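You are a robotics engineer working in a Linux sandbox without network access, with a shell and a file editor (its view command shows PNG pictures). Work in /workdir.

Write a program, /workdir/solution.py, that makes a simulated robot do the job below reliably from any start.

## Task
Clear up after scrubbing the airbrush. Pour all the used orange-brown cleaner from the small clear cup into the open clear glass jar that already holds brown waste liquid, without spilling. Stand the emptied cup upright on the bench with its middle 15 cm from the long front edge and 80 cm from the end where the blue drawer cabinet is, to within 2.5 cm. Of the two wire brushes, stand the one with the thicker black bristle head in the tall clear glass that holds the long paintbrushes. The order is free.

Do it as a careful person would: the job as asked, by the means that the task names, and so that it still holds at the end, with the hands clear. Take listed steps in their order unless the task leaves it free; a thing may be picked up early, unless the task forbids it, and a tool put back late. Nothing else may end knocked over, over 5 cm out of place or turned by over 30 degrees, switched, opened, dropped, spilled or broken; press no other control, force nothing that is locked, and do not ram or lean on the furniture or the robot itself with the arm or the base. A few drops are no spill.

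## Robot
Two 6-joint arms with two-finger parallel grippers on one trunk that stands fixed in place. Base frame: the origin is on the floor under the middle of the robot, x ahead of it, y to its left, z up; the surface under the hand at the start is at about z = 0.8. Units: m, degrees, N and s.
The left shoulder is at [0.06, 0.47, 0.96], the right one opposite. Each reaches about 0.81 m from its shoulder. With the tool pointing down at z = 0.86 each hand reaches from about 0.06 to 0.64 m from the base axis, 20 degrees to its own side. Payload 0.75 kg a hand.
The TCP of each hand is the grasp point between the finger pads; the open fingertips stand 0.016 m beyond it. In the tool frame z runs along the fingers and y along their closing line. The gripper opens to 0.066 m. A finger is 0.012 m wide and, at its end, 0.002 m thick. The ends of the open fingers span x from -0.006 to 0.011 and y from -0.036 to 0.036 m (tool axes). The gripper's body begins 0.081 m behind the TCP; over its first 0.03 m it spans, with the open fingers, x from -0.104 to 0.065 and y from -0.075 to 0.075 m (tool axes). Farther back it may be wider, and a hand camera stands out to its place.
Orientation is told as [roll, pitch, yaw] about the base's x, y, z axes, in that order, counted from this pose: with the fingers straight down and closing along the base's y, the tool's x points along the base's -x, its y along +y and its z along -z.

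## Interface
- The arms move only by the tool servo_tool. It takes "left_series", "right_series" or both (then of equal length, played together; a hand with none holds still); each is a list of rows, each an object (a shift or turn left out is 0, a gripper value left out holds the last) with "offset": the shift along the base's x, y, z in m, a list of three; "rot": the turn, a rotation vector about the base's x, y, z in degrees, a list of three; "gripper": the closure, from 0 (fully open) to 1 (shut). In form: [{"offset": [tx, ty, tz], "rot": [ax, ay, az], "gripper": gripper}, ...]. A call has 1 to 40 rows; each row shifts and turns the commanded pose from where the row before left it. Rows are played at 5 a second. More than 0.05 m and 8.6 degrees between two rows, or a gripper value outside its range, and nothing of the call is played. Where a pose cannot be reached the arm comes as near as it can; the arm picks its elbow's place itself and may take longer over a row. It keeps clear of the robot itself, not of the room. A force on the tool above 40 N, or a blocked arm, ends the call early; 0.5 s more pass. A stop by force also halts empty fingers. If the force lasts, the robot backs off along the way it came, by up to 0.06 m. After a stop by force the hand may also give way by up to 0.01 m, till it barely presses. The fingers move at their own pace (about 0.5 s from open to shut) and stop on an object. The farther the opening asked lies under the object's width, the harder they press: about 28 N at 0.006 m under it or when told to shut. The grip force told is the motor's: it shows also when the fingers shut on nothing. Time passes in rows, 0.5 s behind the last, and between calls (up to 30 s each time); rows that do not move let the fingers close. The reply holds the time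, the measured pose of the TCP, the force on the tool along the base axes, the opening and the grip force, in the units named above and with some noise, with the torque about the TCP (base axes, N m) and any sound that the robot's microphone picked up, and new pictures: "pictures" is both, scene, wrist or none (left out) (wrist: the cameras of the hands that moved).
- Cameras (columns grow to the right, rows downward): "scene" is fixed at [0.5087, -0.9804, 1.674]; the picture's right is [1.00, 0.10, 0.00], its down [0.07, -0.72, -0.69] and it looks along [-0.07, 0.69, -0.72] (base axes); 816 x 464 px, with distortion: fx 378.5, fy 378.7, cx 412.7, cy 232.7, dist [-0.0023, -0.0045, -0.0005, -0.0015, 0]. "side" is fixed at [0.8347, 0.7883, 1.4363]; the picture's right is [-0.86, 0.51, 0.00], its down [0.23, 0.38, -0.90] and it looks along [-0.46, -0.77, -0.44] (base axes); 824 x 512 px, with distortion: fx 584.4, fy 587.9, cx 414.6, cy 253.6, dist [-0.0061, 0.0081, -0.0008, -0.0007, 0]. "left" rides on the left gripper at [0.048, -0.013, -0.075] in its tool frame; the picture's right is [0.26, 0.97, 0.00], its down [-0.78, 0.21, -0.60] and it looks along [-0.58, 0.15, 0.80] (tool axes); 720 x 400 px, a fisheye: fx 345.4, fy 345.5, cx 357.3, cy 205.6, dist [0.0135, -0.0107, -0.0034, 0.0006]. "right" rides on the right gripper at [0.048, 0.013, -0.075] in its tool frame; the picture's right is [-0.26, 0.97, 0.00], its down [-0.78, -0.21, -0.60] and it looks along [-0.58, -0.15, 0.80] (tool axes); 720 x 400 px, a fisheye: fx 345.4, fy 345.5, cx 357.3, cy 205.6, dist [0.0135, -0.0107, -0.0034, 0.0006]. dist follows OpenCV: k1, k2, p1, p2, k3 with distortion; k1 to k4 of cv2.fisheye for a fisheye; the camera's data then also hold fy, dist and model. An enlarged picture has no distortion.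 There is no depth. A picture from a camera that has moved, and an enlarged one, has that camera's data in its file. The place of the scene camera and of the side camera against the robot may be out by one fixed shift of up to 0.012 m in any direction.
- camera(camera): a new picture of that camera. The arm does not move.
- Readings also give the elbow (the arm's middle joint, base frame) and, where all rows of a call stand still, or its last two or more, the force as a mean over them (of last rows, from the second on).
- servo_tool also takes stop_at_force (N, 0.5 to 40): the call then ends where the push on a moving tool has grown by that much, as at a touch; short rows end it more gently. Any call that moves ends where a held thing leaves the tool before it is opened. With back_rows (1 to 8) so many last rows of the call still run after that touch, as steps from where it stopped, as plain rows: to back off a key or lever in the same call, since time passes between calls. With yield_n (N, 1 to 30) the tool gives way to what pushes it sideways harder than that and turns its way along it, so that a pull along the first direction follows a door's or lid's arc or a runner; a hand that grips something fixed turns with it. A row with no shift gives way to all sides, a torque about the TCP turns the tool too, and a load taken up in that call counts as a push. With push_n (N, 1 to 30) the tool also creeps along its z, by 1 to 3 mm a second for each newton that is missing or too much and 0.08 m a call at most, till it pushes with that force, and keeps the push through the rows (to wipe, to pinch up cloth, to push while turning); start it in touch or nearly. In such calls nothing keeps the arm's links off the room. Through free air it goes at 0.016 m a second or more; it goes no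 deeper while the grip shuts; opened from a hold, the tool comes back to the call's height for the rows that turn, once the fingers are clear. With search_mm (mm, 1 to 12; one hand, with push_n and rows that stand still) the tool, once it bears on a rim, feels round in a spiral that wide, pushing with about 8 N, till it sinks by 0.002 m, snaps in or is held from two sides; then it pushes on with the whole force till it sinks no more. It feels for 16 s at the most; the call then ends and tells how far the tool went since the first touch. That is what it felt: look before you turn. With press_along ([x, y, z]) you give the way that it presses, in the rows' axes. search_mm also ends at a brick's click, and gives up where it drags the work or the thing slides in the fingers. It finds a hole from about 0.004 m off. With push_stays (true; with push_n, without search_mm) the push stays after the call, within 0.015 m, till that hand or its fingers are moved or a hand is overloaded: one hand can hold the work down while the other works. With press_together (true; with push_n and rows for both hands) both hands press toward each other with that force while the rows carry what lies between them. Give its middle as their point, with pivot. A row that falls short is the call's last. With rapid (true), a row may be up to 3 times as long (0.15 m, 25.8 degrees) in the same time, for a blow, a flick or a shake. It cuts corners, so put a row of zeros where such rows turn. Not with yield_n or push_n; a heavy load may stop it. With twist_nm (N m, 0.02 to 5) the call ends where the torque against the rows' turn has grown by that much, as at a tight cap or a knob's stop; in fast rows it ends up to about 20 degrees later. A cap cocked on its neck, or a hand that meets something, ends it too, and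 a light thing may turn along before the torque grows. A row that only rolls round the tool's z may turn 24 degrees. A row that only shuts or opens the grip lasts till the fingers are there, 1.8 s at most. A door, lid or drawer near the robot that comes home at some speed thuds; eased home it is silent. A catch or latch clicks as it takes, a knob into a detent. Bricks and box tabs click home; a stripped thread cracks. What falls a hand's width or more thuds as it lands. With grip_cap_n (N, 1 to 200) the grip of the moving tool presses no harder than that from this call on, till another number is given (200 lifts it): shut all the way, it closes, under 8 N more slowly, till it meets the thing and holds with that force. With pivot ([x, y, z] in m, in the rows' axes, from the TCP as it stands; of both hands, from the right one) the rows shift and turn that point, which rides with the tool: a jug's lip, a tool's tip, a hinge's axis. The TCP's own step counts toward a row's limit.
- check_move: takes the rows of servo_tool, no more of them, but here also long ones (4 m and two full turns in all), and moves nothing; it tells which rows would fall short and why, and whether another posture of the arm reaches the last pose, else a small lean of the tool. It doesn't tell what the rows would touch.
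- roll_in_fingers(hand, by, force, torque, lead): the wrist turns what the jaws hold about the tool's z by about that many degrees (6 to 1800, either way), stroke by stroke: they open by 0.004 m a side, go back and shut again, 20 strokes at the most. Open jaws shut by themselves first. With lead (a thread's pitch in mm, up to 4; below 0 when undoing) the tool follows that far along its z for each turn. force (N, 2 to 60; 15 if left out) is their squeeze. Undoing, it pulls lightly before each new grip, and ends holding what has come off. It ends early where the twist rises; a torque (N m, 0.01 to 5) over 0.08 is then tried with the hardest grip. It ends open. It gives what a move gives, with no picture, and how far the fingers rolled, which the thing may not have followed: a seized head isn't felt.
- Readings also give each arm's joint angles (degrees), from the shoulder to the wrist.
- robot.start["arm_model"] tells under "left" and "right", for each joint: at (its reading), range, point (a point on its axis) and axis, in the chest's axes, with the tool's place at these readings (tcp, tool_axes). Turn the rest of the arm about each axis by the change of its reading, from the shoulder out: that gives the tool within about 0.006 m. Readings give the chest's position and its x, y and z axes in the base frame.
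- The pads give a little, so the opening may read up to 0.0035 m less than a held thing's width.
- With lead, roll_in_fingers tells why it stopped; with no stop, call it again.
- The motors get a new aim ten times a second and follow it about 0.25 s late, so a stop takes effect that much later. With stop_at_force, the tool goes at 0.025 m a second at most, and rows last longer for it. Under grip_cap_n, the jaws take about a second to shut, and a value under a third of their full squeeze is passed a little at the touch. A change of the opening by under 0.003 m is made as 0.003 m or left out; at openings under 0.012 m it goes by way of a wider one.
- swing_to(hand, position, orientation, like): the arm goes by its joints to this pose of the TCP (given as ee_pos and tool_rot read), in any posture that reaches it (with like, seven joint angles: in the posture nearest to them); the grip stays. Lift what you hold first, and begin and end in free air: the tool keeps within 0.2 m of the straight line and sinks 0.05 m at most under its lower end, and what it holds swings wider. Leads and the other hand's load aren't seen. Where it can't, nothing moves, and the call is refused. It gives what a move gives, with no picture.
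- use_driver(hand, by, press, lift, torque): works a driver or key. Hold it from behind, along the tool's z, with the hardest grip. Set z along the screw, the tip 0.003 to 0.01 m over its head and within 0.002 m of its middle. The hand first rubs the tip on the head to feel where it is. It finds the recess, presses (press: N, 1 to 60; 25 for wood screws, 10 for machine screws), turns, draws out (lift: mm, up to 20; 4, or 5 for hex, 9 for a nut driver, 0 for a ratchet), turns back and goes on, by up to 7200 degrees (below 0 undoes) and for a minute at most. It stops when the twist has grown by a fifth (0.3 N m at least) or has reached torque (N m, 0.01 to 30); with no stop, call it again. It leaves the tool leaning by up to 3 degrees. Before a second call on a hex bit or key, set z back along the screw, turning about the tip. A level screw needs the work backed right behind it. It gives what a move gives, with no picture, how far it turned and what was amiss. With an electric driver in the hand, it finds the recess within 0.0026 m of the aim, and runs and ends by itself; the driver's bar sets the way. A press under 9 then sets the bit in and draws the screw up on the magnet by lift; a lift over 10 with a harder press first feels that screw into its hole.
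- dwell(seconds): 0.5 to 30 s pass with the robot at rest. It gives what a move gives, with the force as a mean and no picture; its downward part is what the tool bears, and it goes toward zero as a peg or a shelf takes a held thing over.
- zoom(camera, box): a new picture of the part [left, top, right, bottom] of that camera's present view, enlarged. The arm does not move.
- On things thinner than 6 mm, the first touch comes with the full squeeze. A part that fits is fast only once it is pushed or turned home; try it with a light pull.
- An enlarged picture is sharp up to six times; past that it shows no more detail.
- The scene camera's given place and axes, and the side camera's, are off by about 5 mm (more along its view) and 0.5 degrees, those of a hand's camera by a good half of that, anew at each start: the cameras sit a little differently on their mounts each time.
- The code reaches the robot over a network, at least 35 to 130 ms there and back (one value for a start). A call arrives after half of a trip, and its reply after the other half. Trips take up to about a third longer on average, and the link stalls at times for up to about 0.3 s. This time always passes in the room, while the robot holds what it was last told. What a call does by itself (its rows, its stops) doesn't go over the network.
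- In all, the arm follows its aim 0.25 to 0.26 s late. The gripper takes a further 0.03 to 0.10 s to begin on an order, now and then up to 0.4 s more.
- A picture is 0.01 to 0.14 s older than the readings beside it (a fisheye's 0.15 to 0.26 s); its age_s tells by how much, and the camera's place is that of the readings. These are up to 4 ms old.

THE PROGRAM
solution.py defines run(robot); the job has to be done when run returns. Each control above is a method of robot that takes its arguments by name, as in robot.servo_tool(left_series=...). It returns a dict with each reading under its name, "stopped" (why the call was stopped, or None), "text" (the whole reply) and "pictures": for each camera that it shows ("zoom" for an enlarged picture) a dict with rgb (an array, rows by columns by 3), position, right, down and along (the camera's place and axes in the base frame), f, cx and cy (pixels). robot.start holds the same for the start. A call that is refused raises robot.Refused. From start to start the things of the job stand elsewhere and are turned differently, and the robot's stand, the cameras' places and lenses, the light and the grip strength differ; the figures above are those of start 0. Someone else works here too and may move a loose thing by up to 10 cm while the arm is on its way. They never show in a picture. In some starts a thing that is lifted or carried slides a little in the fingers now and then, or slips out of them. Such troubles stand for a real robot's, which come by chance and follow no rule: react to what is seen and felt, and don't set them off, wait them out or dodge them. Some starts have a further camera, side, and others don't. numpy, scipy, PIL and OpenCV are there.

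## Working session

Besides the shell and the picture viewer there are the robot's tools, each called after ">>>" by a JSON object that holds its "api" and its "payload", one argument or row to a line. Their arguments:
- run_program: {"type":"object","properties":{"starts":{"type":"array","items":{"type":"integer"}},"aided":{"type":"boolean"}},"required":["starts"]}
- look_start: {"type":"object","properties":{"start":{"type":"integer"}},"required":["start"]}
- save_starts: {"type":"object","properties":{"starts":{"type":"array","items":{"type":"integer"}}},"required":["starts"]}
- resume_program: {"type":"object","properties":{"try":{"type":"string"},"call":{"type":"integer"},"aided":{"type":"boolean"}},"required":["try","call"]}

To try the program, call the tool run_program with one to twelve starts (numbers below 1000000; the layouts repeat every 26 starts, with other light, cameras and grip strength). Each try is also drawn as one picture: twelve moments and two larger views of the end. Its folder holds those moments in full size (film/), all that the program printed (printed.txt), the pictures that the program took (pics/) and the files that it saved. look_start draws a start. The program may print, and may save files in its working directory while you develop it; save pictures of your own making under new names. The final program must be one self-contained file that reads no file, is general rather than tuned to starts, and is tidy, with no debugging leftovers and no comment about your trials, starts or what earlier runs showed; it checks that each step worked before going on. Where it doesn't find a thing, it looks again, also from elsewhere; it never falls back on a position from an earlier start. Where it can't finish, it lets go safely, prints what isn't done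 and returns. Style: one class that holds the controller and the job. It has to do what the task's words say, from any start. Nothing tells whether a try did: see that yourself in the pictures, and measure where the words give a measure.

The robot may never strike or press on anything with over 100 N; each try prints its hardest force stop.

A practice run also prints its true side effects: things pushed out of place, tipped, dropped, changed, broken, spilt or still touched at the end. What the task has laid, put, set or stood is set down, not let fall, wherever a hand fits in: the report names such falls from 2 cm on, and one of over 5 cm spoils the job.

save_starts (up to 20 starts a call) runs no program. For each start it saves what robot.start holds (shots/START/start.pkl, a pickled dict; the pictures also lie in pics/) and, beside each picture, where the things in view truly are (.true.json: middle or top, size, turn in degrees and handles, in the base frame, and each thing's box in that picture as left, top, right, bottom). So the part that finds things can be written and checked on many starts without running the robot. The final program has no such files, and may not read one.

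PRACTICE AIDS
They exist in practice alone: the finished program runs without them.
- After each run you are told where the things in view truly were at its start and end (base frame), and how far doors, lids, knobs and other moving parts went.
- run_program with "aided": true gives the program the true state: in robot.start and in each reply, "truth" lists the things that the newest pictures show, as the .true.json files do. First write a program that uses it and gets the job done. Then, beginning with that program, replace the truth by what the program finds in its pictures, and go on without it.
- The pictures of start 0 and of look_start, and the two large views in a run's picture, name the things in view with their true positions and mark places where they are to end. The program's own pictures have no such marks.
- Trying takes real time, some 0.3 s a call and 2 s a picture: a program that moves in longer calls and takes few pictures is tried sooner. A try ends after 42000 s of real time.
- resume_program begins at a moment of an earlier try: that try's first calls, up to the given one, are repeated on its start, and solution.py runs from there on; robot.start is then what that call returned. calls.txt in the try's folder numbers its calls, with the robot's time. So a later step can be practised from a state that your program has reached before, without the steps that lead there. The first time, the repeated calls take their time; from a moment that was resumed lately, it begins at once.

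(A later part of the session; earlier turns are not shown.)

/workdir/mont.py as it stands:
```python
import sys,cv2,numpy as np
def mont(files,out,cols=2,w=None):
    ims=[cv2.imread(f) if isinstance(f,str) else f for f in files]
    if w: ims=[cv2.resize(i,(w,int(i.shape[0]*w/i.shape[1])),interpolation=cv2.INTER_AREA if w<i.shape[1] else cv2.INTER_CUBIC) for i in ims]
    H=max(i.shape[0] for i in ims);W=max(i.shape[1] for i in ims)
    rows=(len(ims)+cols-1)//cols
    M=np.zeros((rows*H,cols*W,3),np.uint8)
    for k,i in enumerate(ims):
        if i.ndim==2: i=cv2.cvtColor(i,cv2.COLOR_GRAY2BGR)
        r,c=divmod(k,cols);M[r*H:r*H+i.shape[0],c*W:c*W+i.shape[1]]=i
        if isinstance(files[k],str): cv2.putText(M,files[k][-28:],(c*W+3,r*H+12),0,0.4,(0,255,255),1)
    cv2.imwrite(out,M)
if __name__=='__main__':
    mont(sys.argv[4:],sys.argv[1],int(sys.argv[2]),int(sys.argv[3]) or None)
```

View /workdir/v/a.png

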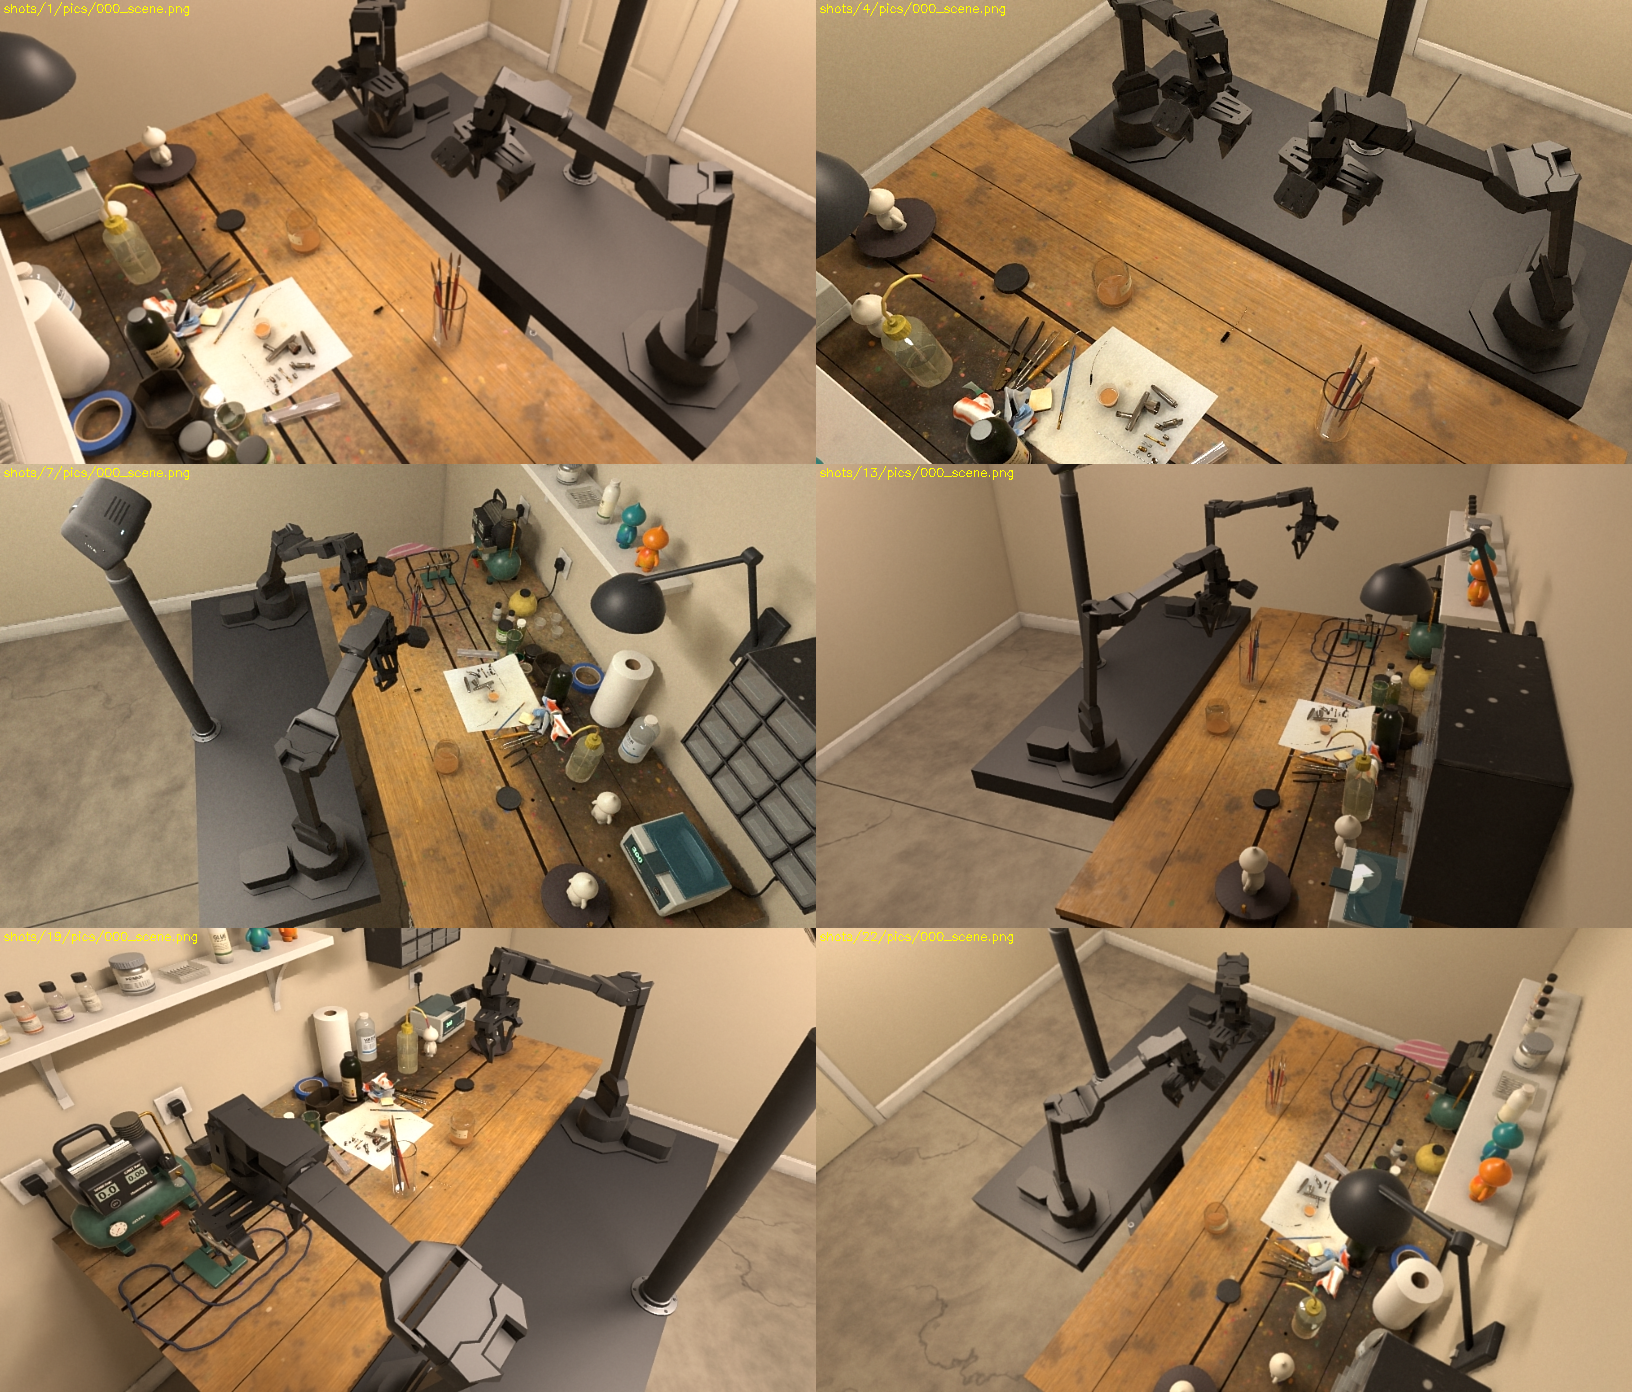

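View /workdir/v/b.png

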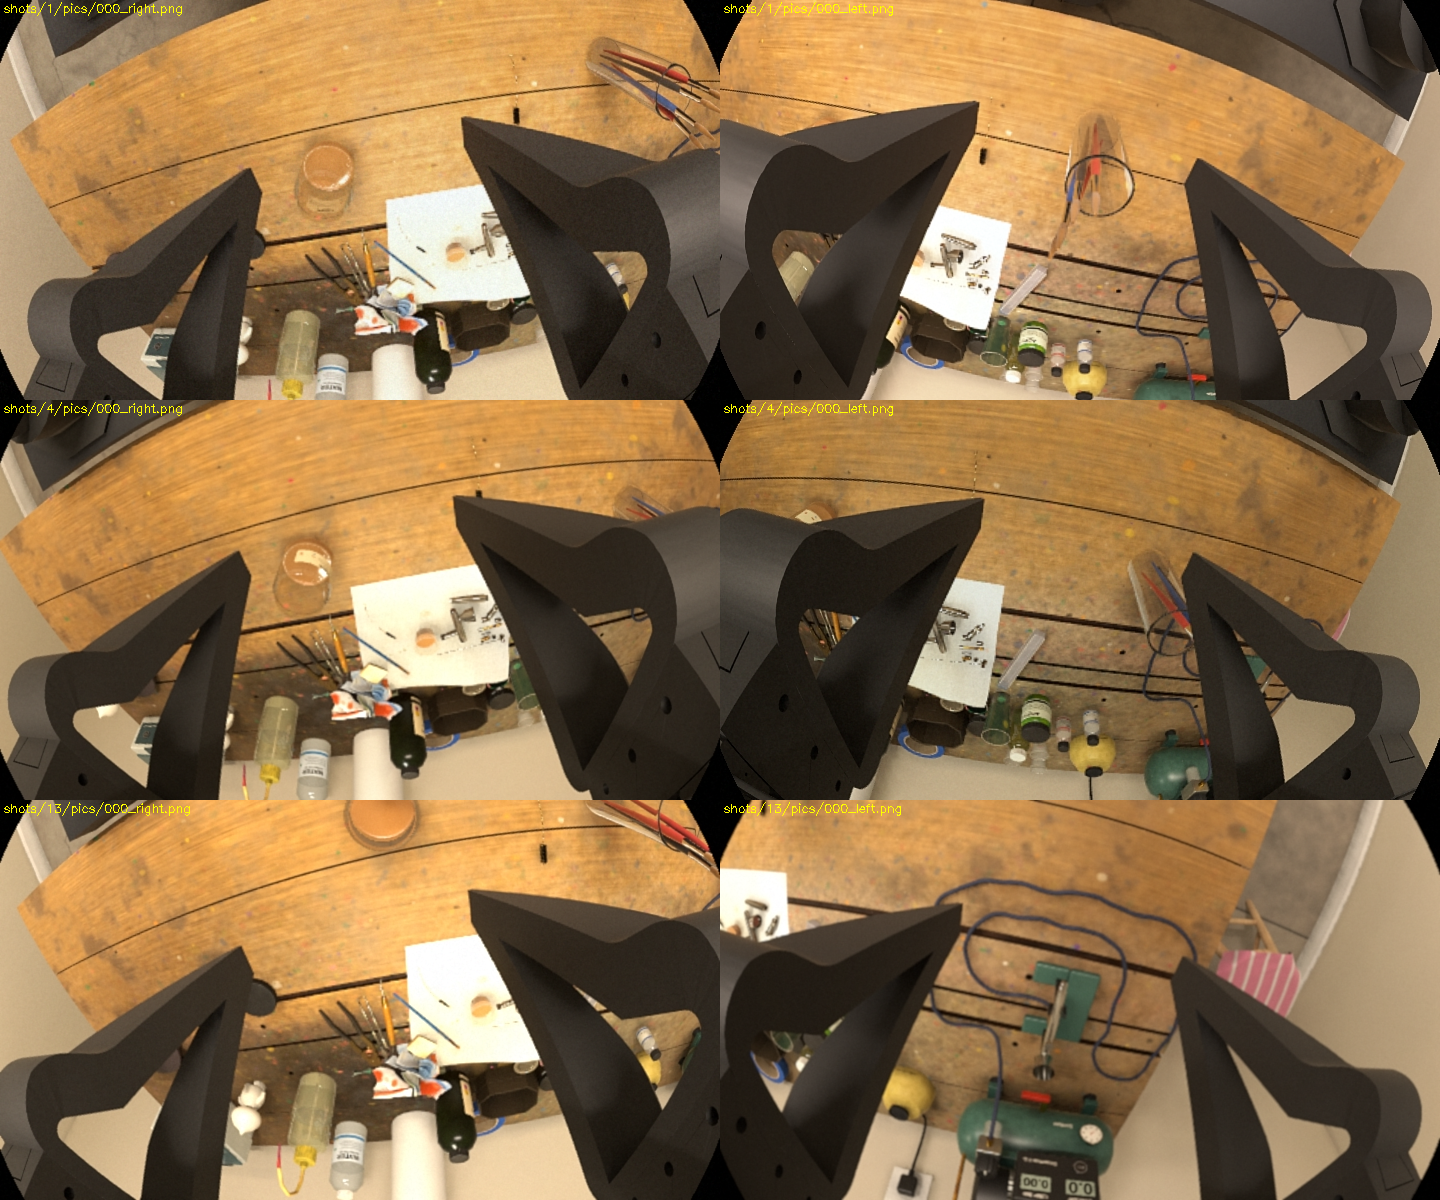

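```bash
cd /workdir
cat > lib0.py <<'E'
import numpy as np, cv2, pickle, time
from scipy.spatial.transform import Rotation as Rot
R0=np.diag([-1.,1,-1])
def toolR(rpy): return Rot.from_euler('xyz',rpy,degrees=True).as_matrix()@R0
def aim(az,tilt,roll=0):
    return (Rot.from_euler('z',az,degrees=True)*Rot.from_euler('y',-tilt,degrees=True)).as_matrix()@R0@Rot.from_euler('z',roll,degrees=True).as_matrix()
def project(p,X):
    X=np.atleast_2d(X)-np.array(p['position'])
    c=X@np.array([p['right'],p['down'],p['along']]).T
    d=p.get('dist'); fy=p.get('fy',p['f'])
    if p.get('model')=='fisheye':
        r=np.hypot(c[:,0],c[:,1])+1e-12; th=np.arctan2(r,c[:,2]); t2=th*th
        s=th*(1+t2*(d[0]+t2*(d[1]+t2*(d[2]+t2*d[3]))))/r
        x,y=c[:,0]*s,c[:,1]*s
    else:
        x,y=c[:,0]/c[:,2],c[:,1]/c[:,2]
        if d is not None:
            r2=x*x+y*y;k=1+r2*(d[0]+r2*(d[1]+r2*d[4]))
            x,y=x*k+2*d[2]*x*y+d[3]*(r2+2*x*x),y*k+d[2]*(r2+2*y*y)+2*d[3]*x*y
    return np.c_[x*p['f']+p['cx'],y*fy+p['cy']]
class Dev:
    def __init__(s,robot):
        s.r=robot;s.last=robot.start;s.log=[('start',robot.start)]
        s.cmd={h:s.pose(h) for h in('left','right')}
    def pose(s,h): return np.array(s.last[h+'_ee_pos']),toolR(s.last[h+'_tool_rot'])
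    def rec(s,n,r):
        if 'right_ee_pos' in r: s.last=r
        s.log.append((n,r)); return r
    def move(s,h,p=None,R=None,g=None,v=0.03,w=6,still=2,name='',**kw):
        p0,Ra=s.cmd[h]
        p=p0 if p is None else np.array(p,float); R=Ra if R is None else R
        rv=Rot.from_matrix(R@Ra.T).as_rotvec(degrees=True)
        n=int(max(1,np.ceil(np.linalg.norm(p-p0)/v),np.ceil(np.linalg.norm(rv)/w)))
        rows=[dict(offset=((p-p0)/n).tolist(),rot=(rv/n).tolist()) for i in range(n)]+[{} for i in range(still)]
        if g is not None:
            for x in rows: x['gripper']=g
        while rows:
            k=dict(kw)
            if len(rows)>40: k.pop('pictures',None)
            r=s.rec(name,s.r.servo_tool(**{h+'_series':rows[:40]},**k)); rows=rows[40:]
            if r['stopped']: break
        s.cmd[h]=(p,R); r['cmd']=(p,R)
        pm,Rm=s.pose(h)
        print(name,'t',r['time'],'err',np.round((pm-p)*1000,1),np.round(Rot.from_matrix(Rm@R.T).as_rotvec(degrees=True),1),'F',r[h+'_wrist_force'],'w',r[h+'_width'],r[h+'_finger_force'],'q',r[h+'_joint angles'],r['stopped'])
        return r
    def cam(s,c,name=''): return s.rec(name,s.r.camera(camera=c))
    def zoom(s,c,X,size,name=''):
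        p=[r['pictures'][c] for n,r in s.log if c in r.get('pictures',{})][-1]
        u=project(p,X)[0]; d=np.linalg.norm(np.array(X)-p['position']); h=size/d*p['f']/2
        H,W=p['rgb'].shape[:2]
        box=[int(max(0,u[0]-h)),int(max(0,u[1]-h)),int(min(W,u[0]+h)),int(min(H,u[1]+h))]
        try:
            r=s.rec(name,s.r.zoom(camera=c,box=box)); r['box']=box; r['cam']=c; return r
        except s.r.Refused as e: print('refused',e)
    def save(s): pickle.dump(s.log,open('log.pkl','wb'))
    def truth(s,name):
        for n,r in s.log[::-1]:
            t=r.get('truth')
            if not t: continue
            for x in (t['things'] if isinstance(t,dict) else t):
                if x['name']==name: return x
E
cat > exp1.py <<'E'
def run(robot):
    d=Dev(robot)
    print(str(robot.start['truth'])[:300])
    try:
        for n,sz in (('small plastic cup',.2),('waste jar',.16),('tall glass',.35),('big cleaning brush',.14)):
            for c in ('scene','side'):
                r=d.zoom(c,d.truth(n)['centre'],sz,n)
        print({k:(v if k!='rgb' else v.shape) for k,v in r['pictures']['zoom'].items()}, list(r), r['text'][:600])
        d.zoom('side',d.pose('left')[0]+[0,0,.07],.3,'gripper')
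        d.move('left',g=1,name='shut',still=4)
        d.zoom('side',d.pose('left')[0]+[0,0,.07],.3,'gripper')
        d.zoom('scene',d.pose('left')[0]+[0,0,.07],.3,'gripper')
        d.move('left',R=aim(90,0),name='turn')
        d.zoom('scene',d.pose('left')[0]+[0,0,.07],.3,'gripper')
        d.zoom('side',d.pose('left')[0]+[0,0,.07],.3,'gripper')
        for i,(p,R) in enumerate([([.3,-.3,1.1],aim(0,0)),([.3,-.55,1.1],aim(-30,0)),([.4,-.33,1.0],aim(0,0)),([.47,-.34,.96],aim(0,-10)),([.5,-.2,1.0],aim(25,10)),([.6,-.19,.92],aim(28,35)),([.635,-.17,.87],aim(28,45)),([.5,-.2,1.0],aim(25,10)),([.35,-.1,.98],aim(0,0)),([.38,-.08,.88],aim(0,0))]):
            r=d.move('right',p,R,name='p%d'%i,pictures='wrist')
        print(r['text'])
        d.zoom('right',d.truth('big cleaning brush')['centre'],.12,'brush')
        d.move('right',[.35,-.15,1.1],name='up')
    finally: d.save()
E
cat lib0.py exp1.py > solution.py
```

```text
(no output)
```

>>> {"api": "run_program", "payload": {
  "starts": [0],
  "aided": true
}}

```text
start 0: the program ran to its end; ended at 31 s after 27 calls; force stops 0; side effects: none; picture: runs/003_start0/film.png
truly, at the start (base frame, m): small plastic cup middle [0.667, -0.152, 0.816], turned -90.0 degrees; waste jar middle [0.506, -0.338, 0.847], turned -18.0 degrees; front bench strip top [0.38, -0.15, 0.8], turned -90.0 degrees; big cleaning brush middle [0.412, -0.05, 0.804], turned -90.0 degrees; tall glass middle [0.408, 0.073, 0.875], turned -41.0 degrees; art brush middle [0.427, 0.065, 0.926], turned -23.0 degrees; art brush middle [0.429, 0.076, 0.926], turned 9.0 degrees; art brush middle [0.407, 0.093, 0.924], turned 54.0 degrees; art brush middle [0.42, 0.091, 0.926], turned 57.0 degrees; whole airbrush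 middle [0.665, 0.45, 0.877], turned -90.0 degrees; air hose middle [0.645, 0.447, 0.813]; airbrush stand middle [0.675, 0.46, 0.846], turned -90.0 degrees
truly, at the end (base frame, m): small plastic cup middle [0.667, -0.152, 0.816], turned -90.0 degrees; waste jar middle [0.506, -0.338, 0.847], turned -18.0 degrees; front bench strip top [0.38, -0.15, 0.8], turned -90.0 degrees; big cleaning brush middle [0.412, -0.05, 0.804], turned -90.0 degrees; tall glass middle [0.408, 0.073, 0.875], turned -41.0 degrees; art brush middle [0.427, 0.065, 0.926], turned -23.0 degrees; art brush middle [0.429, 0.076, 0.926], turned 9.0 degrees; art brush middle [0.42, 0.091, 0.926], turned 57.0 degrees; art brush middle [0.407, 0.093, 0.924], turned 54.0 degrees; whole airbrush middle [0.665, 0.45, 0.877], turned -90.0 degrees; airbrush handle middle [0.607, -0.076, 0.806], turned -6.0 degrees; air hose middle [0.645, 0.447, 0.813]; airbrush body middle [0.656, -0.097, 0.808], turned 101.0 degrees; small cleaning brush middle [0.624, -0.217, 0.803], turned -51.0 degrees; air valve middle [0.636, -0.031, 0.806], turned 51.0 degrees; spring guide middle [0.656, -0.048, 0.805], turned 9.0 degrees
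truly, parts that move: pliers handle turns from 0 (shut) to 28 (open) degrees: -0 at the start, -0 to -0 on the way, -0 at the end
of its own
shut t 2.9 err [-0.1  0.   0.1] [0. 0. 0.] F [-3.1, 0.2, -4.0] w 0.0 21.9 q [-0.1, -2.0, 0.0, 77.8, 0.1, 104.9, -0.2] None
turn t 7.3 err [-0.1  0.3  0.1] [ 0.9  0.7 -0.3] F [4.8, 1.4, 4.4] w 0.0 22.1 q [0.4, -2.0, 0.0, 77.8, -0.8, 104.9, 89.9] None
p0 t 9.2 err [ 0.8  0.9 -1.2] [-0.3  0.8 -0.2] F [9.0, 8.2, 6.3] w 0.066 0.0 q [35.2, -11.3, 0.0, 95.0, 0.2, 97.1, 35.4] None
p1 t 12.0 err [-4.  -1.   3.3] [ 0.7 -0.3 -0.1] F [-8.3, 4.2, -7.3] w 0.066 0.1 q [-19.5, -20.2, 0.0, 102.4, 0.8, 97.8, 10.7] None
p2 t 14.8 err [-4.4 -4.2  1.5] [ 0.5  0.1 -0.2] F [-9.5, -5.6, -2.5] w 0.066 0.0 q [21.7, 1.5, 0.0, 99.5, 0.5, 79.0, 21.8] None
p3 t 16.4 err [-4.5 -1.6  1.5] [ 0.7 -0.1 -0.4] F [-16.2, -4.1, -3.2] w 0.066 0.0 q [15.9, 21.2, 0.0, 80.4, 3.5, 87.8, 15.8] None
p4 t 18.6 err [-4.3 -4.1 -0.7] [ 0.3  0.9 -0.1] F [-13.6, -8.7, -3.7] w 0.066 0.1 q [31.6, 24.5, 0.0, 67.8, -0.4, 78.4, 6.7] None
p5 t 20.6 err [-3.5 -0.7  2.4] [0.8 0.4 0.7] F [1.3, 1.6, 5.7] w 0.066 0.1 q [26.9, 31.4, 0.0, 77.8, 2.9, 35.9, -3.3] None
p6 t 22.1 err [-6.2 -4.5 -3.8] [0.  1.  0.5] F [-13.5, -8.6, 3.3] w 0.066 0.0 q [27.0, 39.9, 0.0, 78.5, 4.8, 17.6, -5.3] None
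p7 t 24.5 err [ -1.1  -3.2 -20.8] [-0.6  2.3 -0. ] F [1.3, -0.3, -8.4] w 0.066 0.0 q [31.5, 26.7, 0.0, 67.9, -0.5, 77.8, 6.5] None
p8 t 26.9 err [ -0.3  -1.2 -10. ] [-0.7  0.4  0. ] F [10.4, 11.4, 0.4] w 0.066 0.1 q [51.9, 23.6, 0.0, 74.4, -0.1, 82.9, 51.9] None
p9 t 28.7 err [-4.7 -4.3  0.5] [-0.  -0.1 -0.2] F [-8.0, -7.9, 2.5] w 0.066 0.0 q [50.8, 33.4, 0.0, 75.7, 0.0, 71.0, 50.9] None
time: 28.7
left_ee_pos: [0.3975, 0.4704, 1.1366]
left_tool_rot: [0.7, -0.9, 89.7]
left_wrist_force: [-1.8, -0.1, -0.5]
left_mean force: [-1.0, 0.32, -0.96]
left_moment: [-0.03, -0.07, -0.02]
left_width: 0.0
left_finger_force: 22.2
left_joint angles: [0.5, -2.0, 0.0, 77.7, -0.9, 105.0, 89.9]
left_elbow: [0.109, 0.4699, 1.2618]
right_ee_pos: [0.3753, -0.0843, 0.8805]
right_tool_rot: [0.0, -0.1, -0.2]
right_wrist_force: [-8.0, -7.9, 2.5]
right_mean force: [-6.04, -6.39, 2.49]
right_moment: [-0.34, 0.17, -0.04]
right_width: 0.066
right_finger_force: 0.0
right_joint angles: [50.8, 33.4, 0.0, 75.7, 0.0, 71.0, 50.9]
right_elbow: [0.1961, -0.3039, 1.1781]
right joints allow a turn about the tool's z of: [120.0, -220.0]
chest position: [-0.0, -0.0, 0.9601]
chest axes: [[1.0, 0.0, 0.0], [0.0, 1.0, 0.0], [0.0, 0.0, 1.0]]
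up t 31.4 err [ -1.2   2.2 -13.5] [-1.2  1.1 -0.2] F [-1.1, 0.8, -7.5] w 0.066 0.1 q [48.1, 16.8, 0.0, 62.3, 0.0, 102.5, 48.3] None
```

```bash
cd /workdir; ls runs/003_start0 runs/003_start0/pics | grep -v json | tr '\n' ' '; head -c 1800 runs/003_start0/printed.txt; head -5 runs/003_start0/calls.txt | cut -c1-200; python3 mont.py v/a.png 4 450 $(ls runs/003_start0/pics/*.png | grep -v 000_ | head -8)
```

```text
runs/003_start0: calls.txt film film.png log.pkl pics printed.txt solution.py  runs/003_start0/pics: 000_left.png 000_right.png 000_scene.png 000_side.png 001_zoom.png 002_zoom.png 003_zoom.png 004_zoom.png 005_zoom.png 006_zoom.png 007_zoom.png 008_zoom.png 009_zoom.png 011_zoom.png 012_zoom.png 015_zoom.png 016_zoom.png 017_right.png 018_right.png 019_right.png 021_right.png 022_right.png 023_right.png 025_right.png 026_right.png 027_right.png 029_right.png 030_zoom.png [{'name': 'small plastic cup', 'centre': [0.667, -0.152, 0.816], 'size': [0.039, 0.039, 0.032], 'yaw': -90.0, 'tilt': 1, 'foot_top_z': [0.8, 0.832]}, {'name': 'waste jar', 'centre': [0.506, -0.338, 0.847], 'size': [0.072, 0.072, 0.095], 'yaw': -18.0, 'tilt': 0, 'foot_top_z': [0.8, 0.895]}, {'name': 
{'position': array([0.8347, 0.7883, 1.4363]), 'right': array([-0.8581,  0.5135,  0.    ]), 'down': array([ 0.2284,  0.3816, -0.8957]), 'along': array([-0.46  , -0.7685, -0.4448]), 'f': 4168.9, 'cx': 666.0, 'cy': -300.8, 'age_s': 0.114, 'rgb': (511, 824, 3)} ['stopped', 'text', '7.13 times; it has an f, cx and cy of its own', 'truth', 'pictures', 'box', 'cam'] 7.13 times; it has an f, cx and cy of its own
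shut t 2.9 err [-0.1  0.   0.1] [0. 0. 0.] F [-3.1, 0.2, -4.0] w 0.0 21.9 q [-0.1, -2.0, 0.0, 77.8, 0.1, 104.9, -0.2] None
turn t 7.3 err [-0.1  0.3  0.1] [ 0.9  0.7 -0.3] F [4.8, 1.4, 4.4] w 0.0 22.1 q [0.4, -2.0, 0.0, 77.8, -0.8, 104.9, 89.9] None
p0 t 9.2 err [ 0.8  0.9 -1.2] [-0.3  0.8 -0.2] F [9.0, 8.2, 6.3] w 0.066 0.0 q [35.2, -11.3, 0.0, 95.0, 0.2, 97.1, 35.4] None
p1 t 12.0 err [-4.  -1.   3.3] [ 0.7 -0.3 -0.1] F [-8.3, 4.2, -7.3] w 0.066 0.1 q [-19.5, -20.2, 0.0, 102.4, 0.8, 97.8, 10.7] None
p2 t 14.8 err [-4.4 -4.2  1.5] [ 0.5  0.1 -0.2] F [-9.5, -5.6, -2.5] w 0.066 0.0 q [21.7, 1.5, 0.0, 99.5, 0.5, 79.0, 21.8] None
p3 t 16.4 err [-4.5 -1.6  1.5] [ 0.7 -0.1 -0.4] F [-16.2, -4.1, -3.2] w 0.066 0.0 q [15.9, 21.2, 0.0, 80.4, 3.5, 87.8, 15.8] None
p4 t 18.6 err [-4.3 -4.1 -0.7] [ 0.3  0.9 -0.1] F [-13.6, -8.7, -3.7] w 0.066 0.1 q [31.6, 24.5, 0.0, 67.8, -0.4, 78.4, 6.7] None
p5 t 20.6 err [-3.5 -0.7  2.4] [0.8 0.4 0.7] F [1.3, 1.6, 5.7] w 0.066 0.1 q [26.9, 31.4, 0.0, 77.8, 2.9, 35.9, -3.3] None
p6 t 22.1 err [-6.2 -4.5 -3.8] [0.  1.  0.5] F [-13.5, -8.6, 3.3] w 0.0661 0.1 s zoom
2 0.2 s zoom
3 0.2 s zoom
4 0.3 s zoom
5 0.4 s zoom
```

View /workdir/v/a.png

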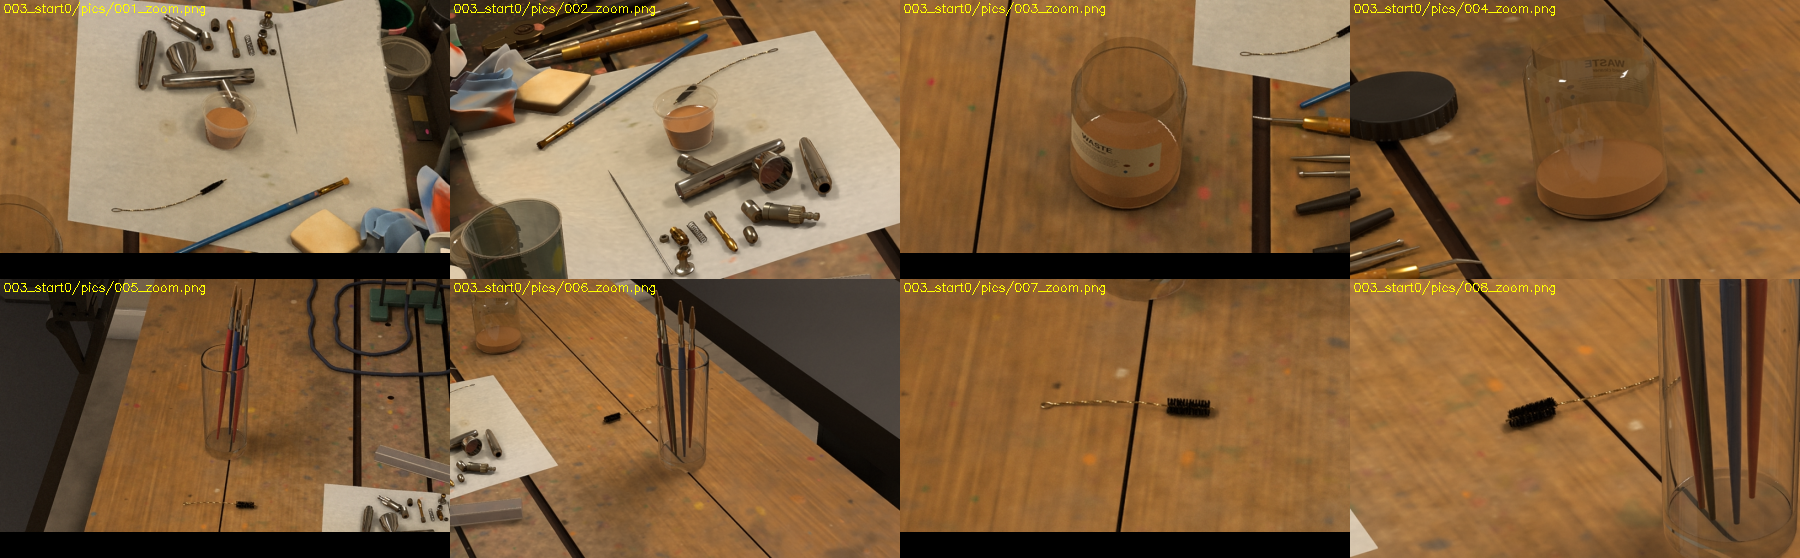

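```bash
cd /workdir; P=runs/003_start0/pics; python3 mont.py v/a.png 3 560 $P/0{09,11,12,15,16,30}_zoom.png;  python3 mont.py v/b.png 3 560 $P/0{17,18,19,21,22,23,25,27,29}_right.png
```

```text
(no output)
```

View /workdir/v/a.png

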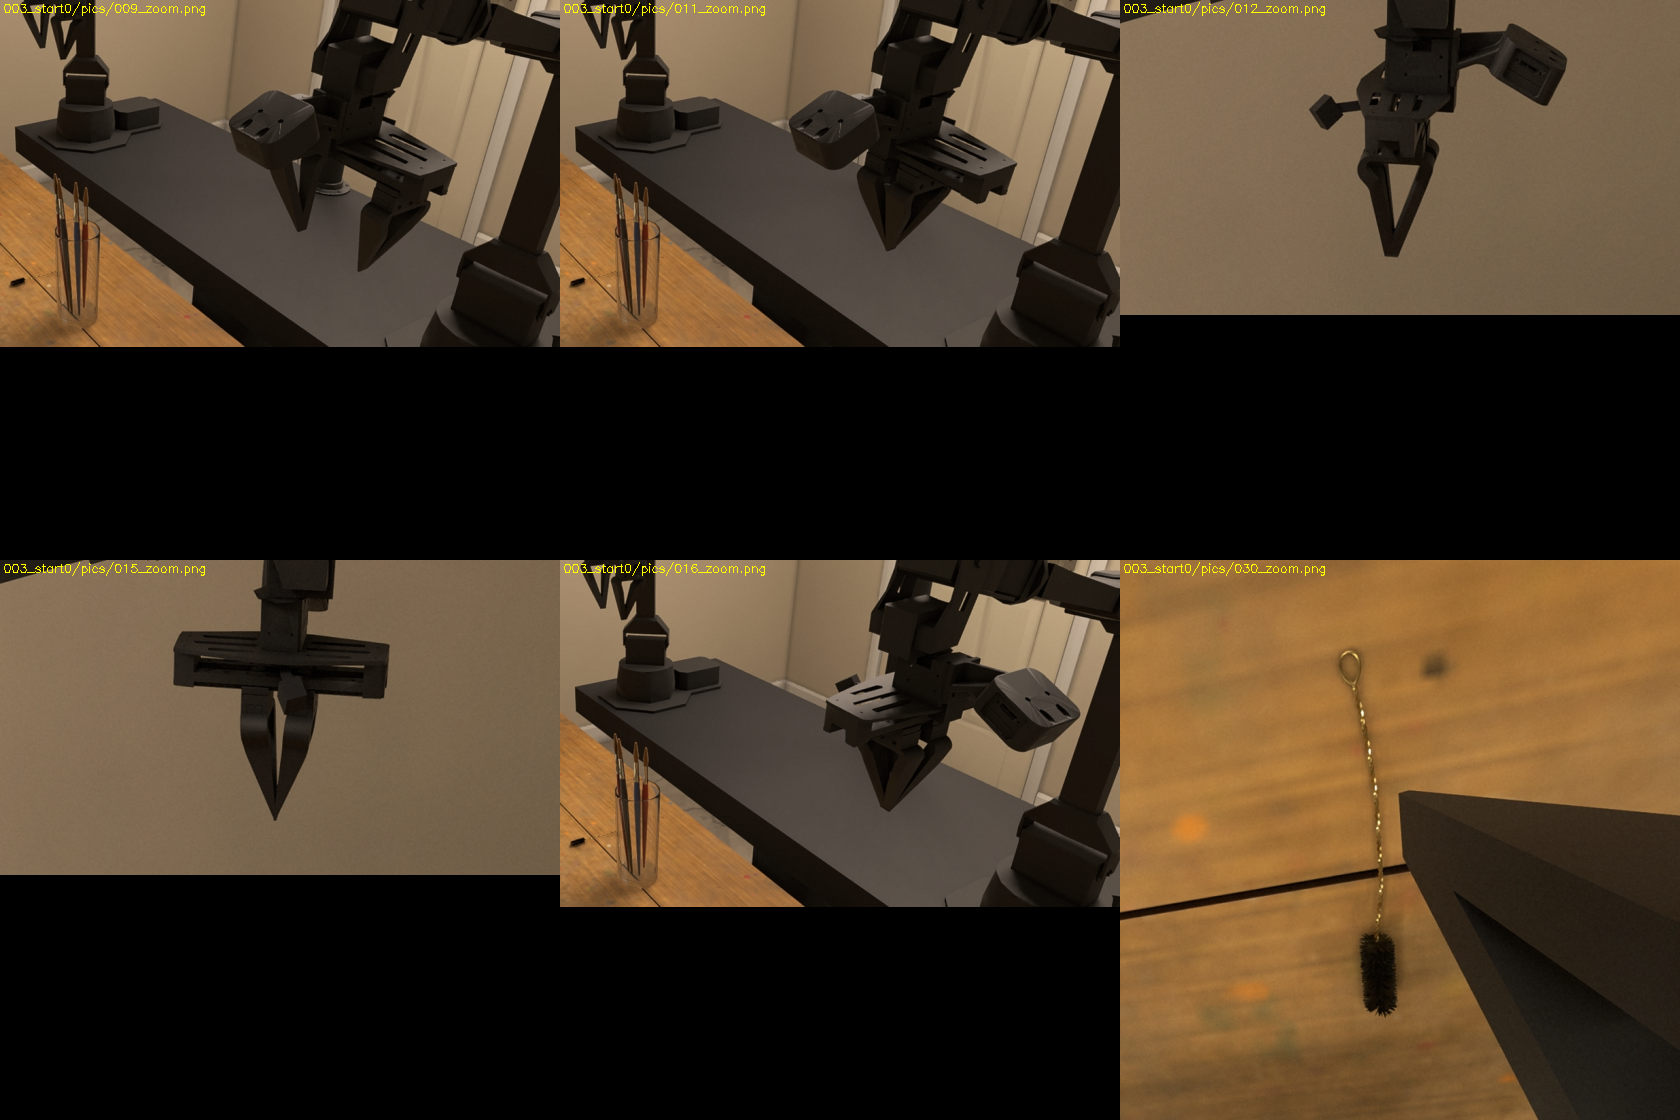

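View /workdir/v/b.png

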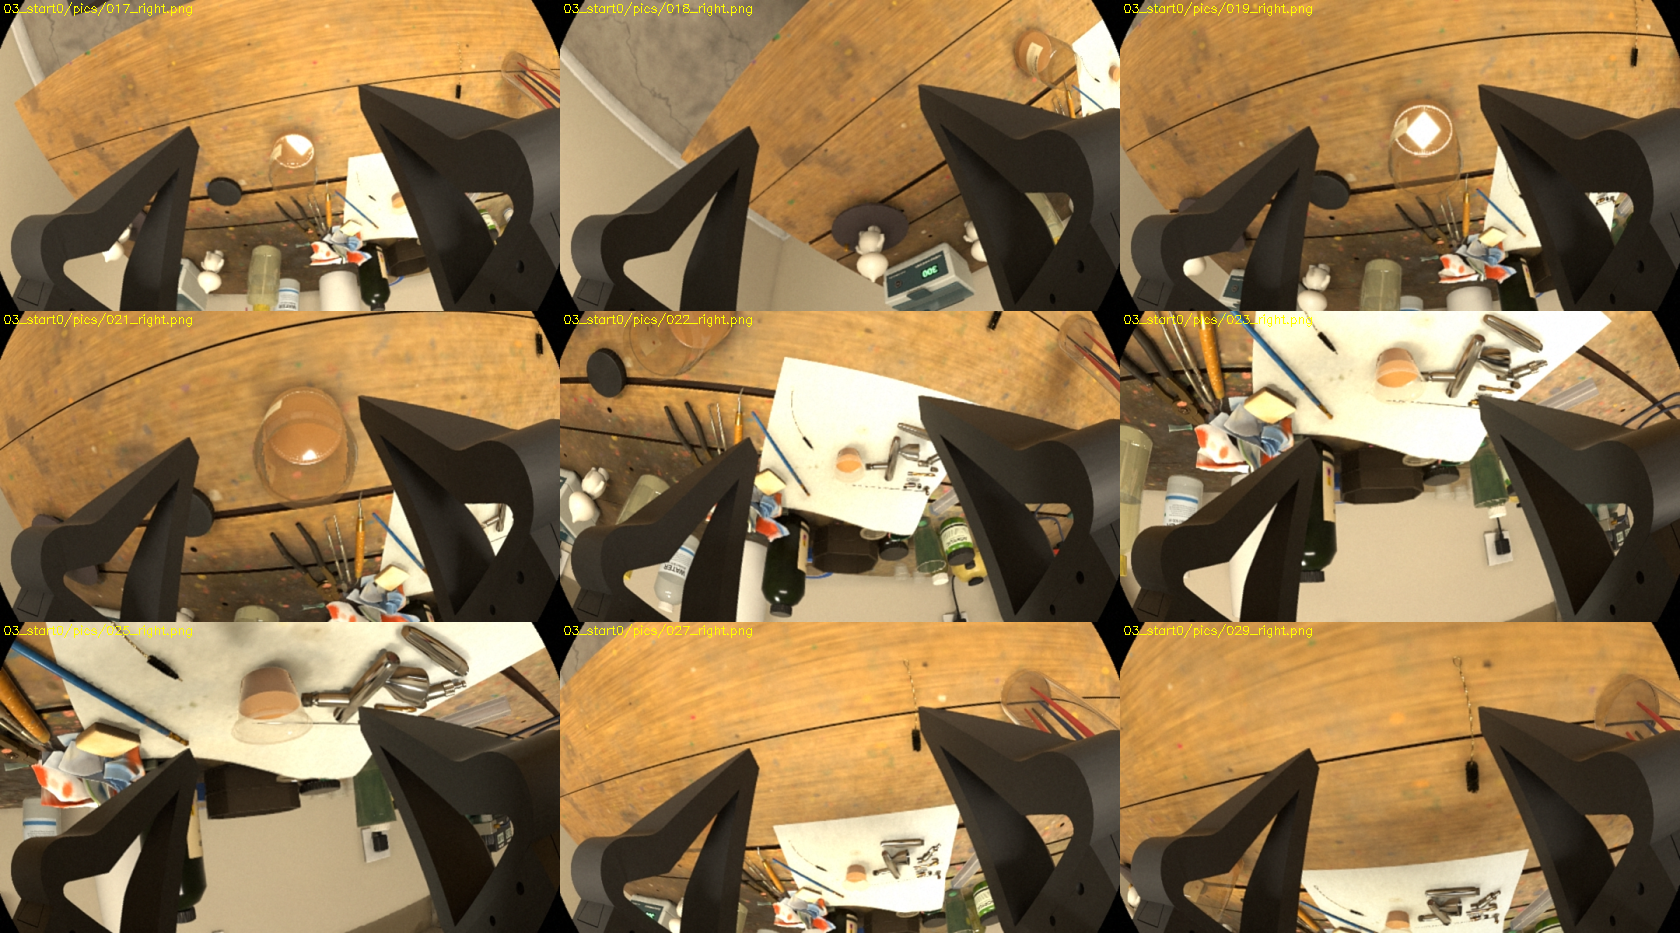

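```bash
cd /workdir; cat > t1.py <<'E'
from lib0 import *
from mont import mont
def ortho(p,x0,x1,y0,y1,res,z=.8):
    xs=np.arange(x0,x1,res);ys=np.arange(y0,y1,res)
    X,Y=np.meshgrid(xs,ys,indexing='ij')
    uv=project(p,np.c_[X.ravel(),Y.ravel(),np.full(X.size,z)]).reshape(*X.shape,2).astype(np.float32)
    return cv2.remap(p['rgb'],uv,None,cv2.INTER_LINEAR)[...,::-1]
if __name__=='__main__':
    ims=[]
    for s in (0,13):
        d=pickle.load(open(f'shots/{s}/start.pkl','rb'))
        for c in ('scene','side','right'):
            ims.append(ortho(d['pictures'][c],.12,.85,-1.0,.5,.0018))
    mont([ims[i] for i in (0,3,1,4,2,5)],'v/a.png',2)
    for s in range(26):
        d=pickle.load(open(f'shots/{s}/start.pkl','rb'))['pictures']
        print(s,d['side']['position'],d['side']['f'],d['side']['rgb'].shape,d['right']['cx'],d['right']['dist'][0],end=' | ')
E
python3 t1.py
```

```text
0 [0.8347 0.7883 1.4363] 584.4 (512, 824, 3) 357.3 0.0135 | 1 [ 0.7171 -1.0619  1.3435] 458.7 (512, 824, 3) 357.3 0.0135 | 2 [ 0.2549 -1.1304  1.2072] 507.7 (512, 824, 3) 357.3 0.0135 | 3 [ 0.2162 -1.4387  1.4264] 676.3 (512, 824, 3) 357.3 0.0135 | 4 [0.6075 0.8965 1.2957] 527.2 (512, 824, 3) 357.3 0.0135 | 5 [0.3979 0.9175 1.3268] 467.7 (512, 824, 3) 357.3 0.0135 | 6 [ 0.5835 -1.1138  1.2145] 467.8 (512, 824, 3) 357.3 0.0135 | 7 [ 0.2346 -1.0628  1.4396] 450.3 (512, 824, 3) 357.3 0.0135 | 8 [0.6697 1.1433 1.4832] 676.3 (512, 824, 3) 357.3 0.0135 | 9 [ 0.6306 -1.0711  1.3976] 446.1 (512, 824, 3) 357.3 0.0135 | 10 [ 0.515  -1.1899  1.2029] 491.4 (512, 824, 3) 357.3 0.0135 | 11 [ 0.2232 -1.4983  1.3543] 676.3 (512, 824, 3) 357.3 0.0135 | 12 [ 0.7351 -1.4458  1.2871] 676.3 (512, 824, 3) 357.3 0.0135 | 13 [ 0.7947 -1.0217  1.2546] 482.8 (512, 824, 3) 357.3 0.0135 | 14 [ 0.5974 -1.1132  1.2661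] 472.8 (512, 824, 3) 357.3 0.0135 | 15 [ 0.1128 -1.3853  1.5526] 647.0 (512, 824, 3) 357.3 0.0135 | 16 [0.8161 0.7865 1.4049] 578.6 (512, 824, 3) 357.3 0.0135 | 17 [ 0.7056 -1.1432  1.201 ] 486.8 (512, 824, 3) 357.3 0.0135 | 18 [ 0.1494 -1.0479  1.3872] 476.0 (512, 824, 3) 357.3 0.0135 | 19 [ 0.2452 -1.4399  1.5586] 642.2 (512, 824, 3) 357.3 0.0135 | 20 [ 0.8423 -1.3943  1.4921] 664.5 (512, 824, 3) 357.3 0.0135 | 21 [0.0446 0.8725 1.2675] 473.7 (512, 824, 3) 357.3 0.0135 | 22 [ 0.4297 -1.1331  1.2563] 479.4 (512, 824, 3) 357.3 0.0135 | 23 [ 0.5168 -1.4252  1.5027] 645.2 (512, 824, 3) 357.3 0.0135 | 24 [ 0.1494 -1.0924  1.2203] 513.2 (512, 824, 3) 357.3 0.0135 | 25 [ 0.7545 -1.0222  1.3922] 442.3 (512, 824, 3) 357.3 0.0135 | 
```

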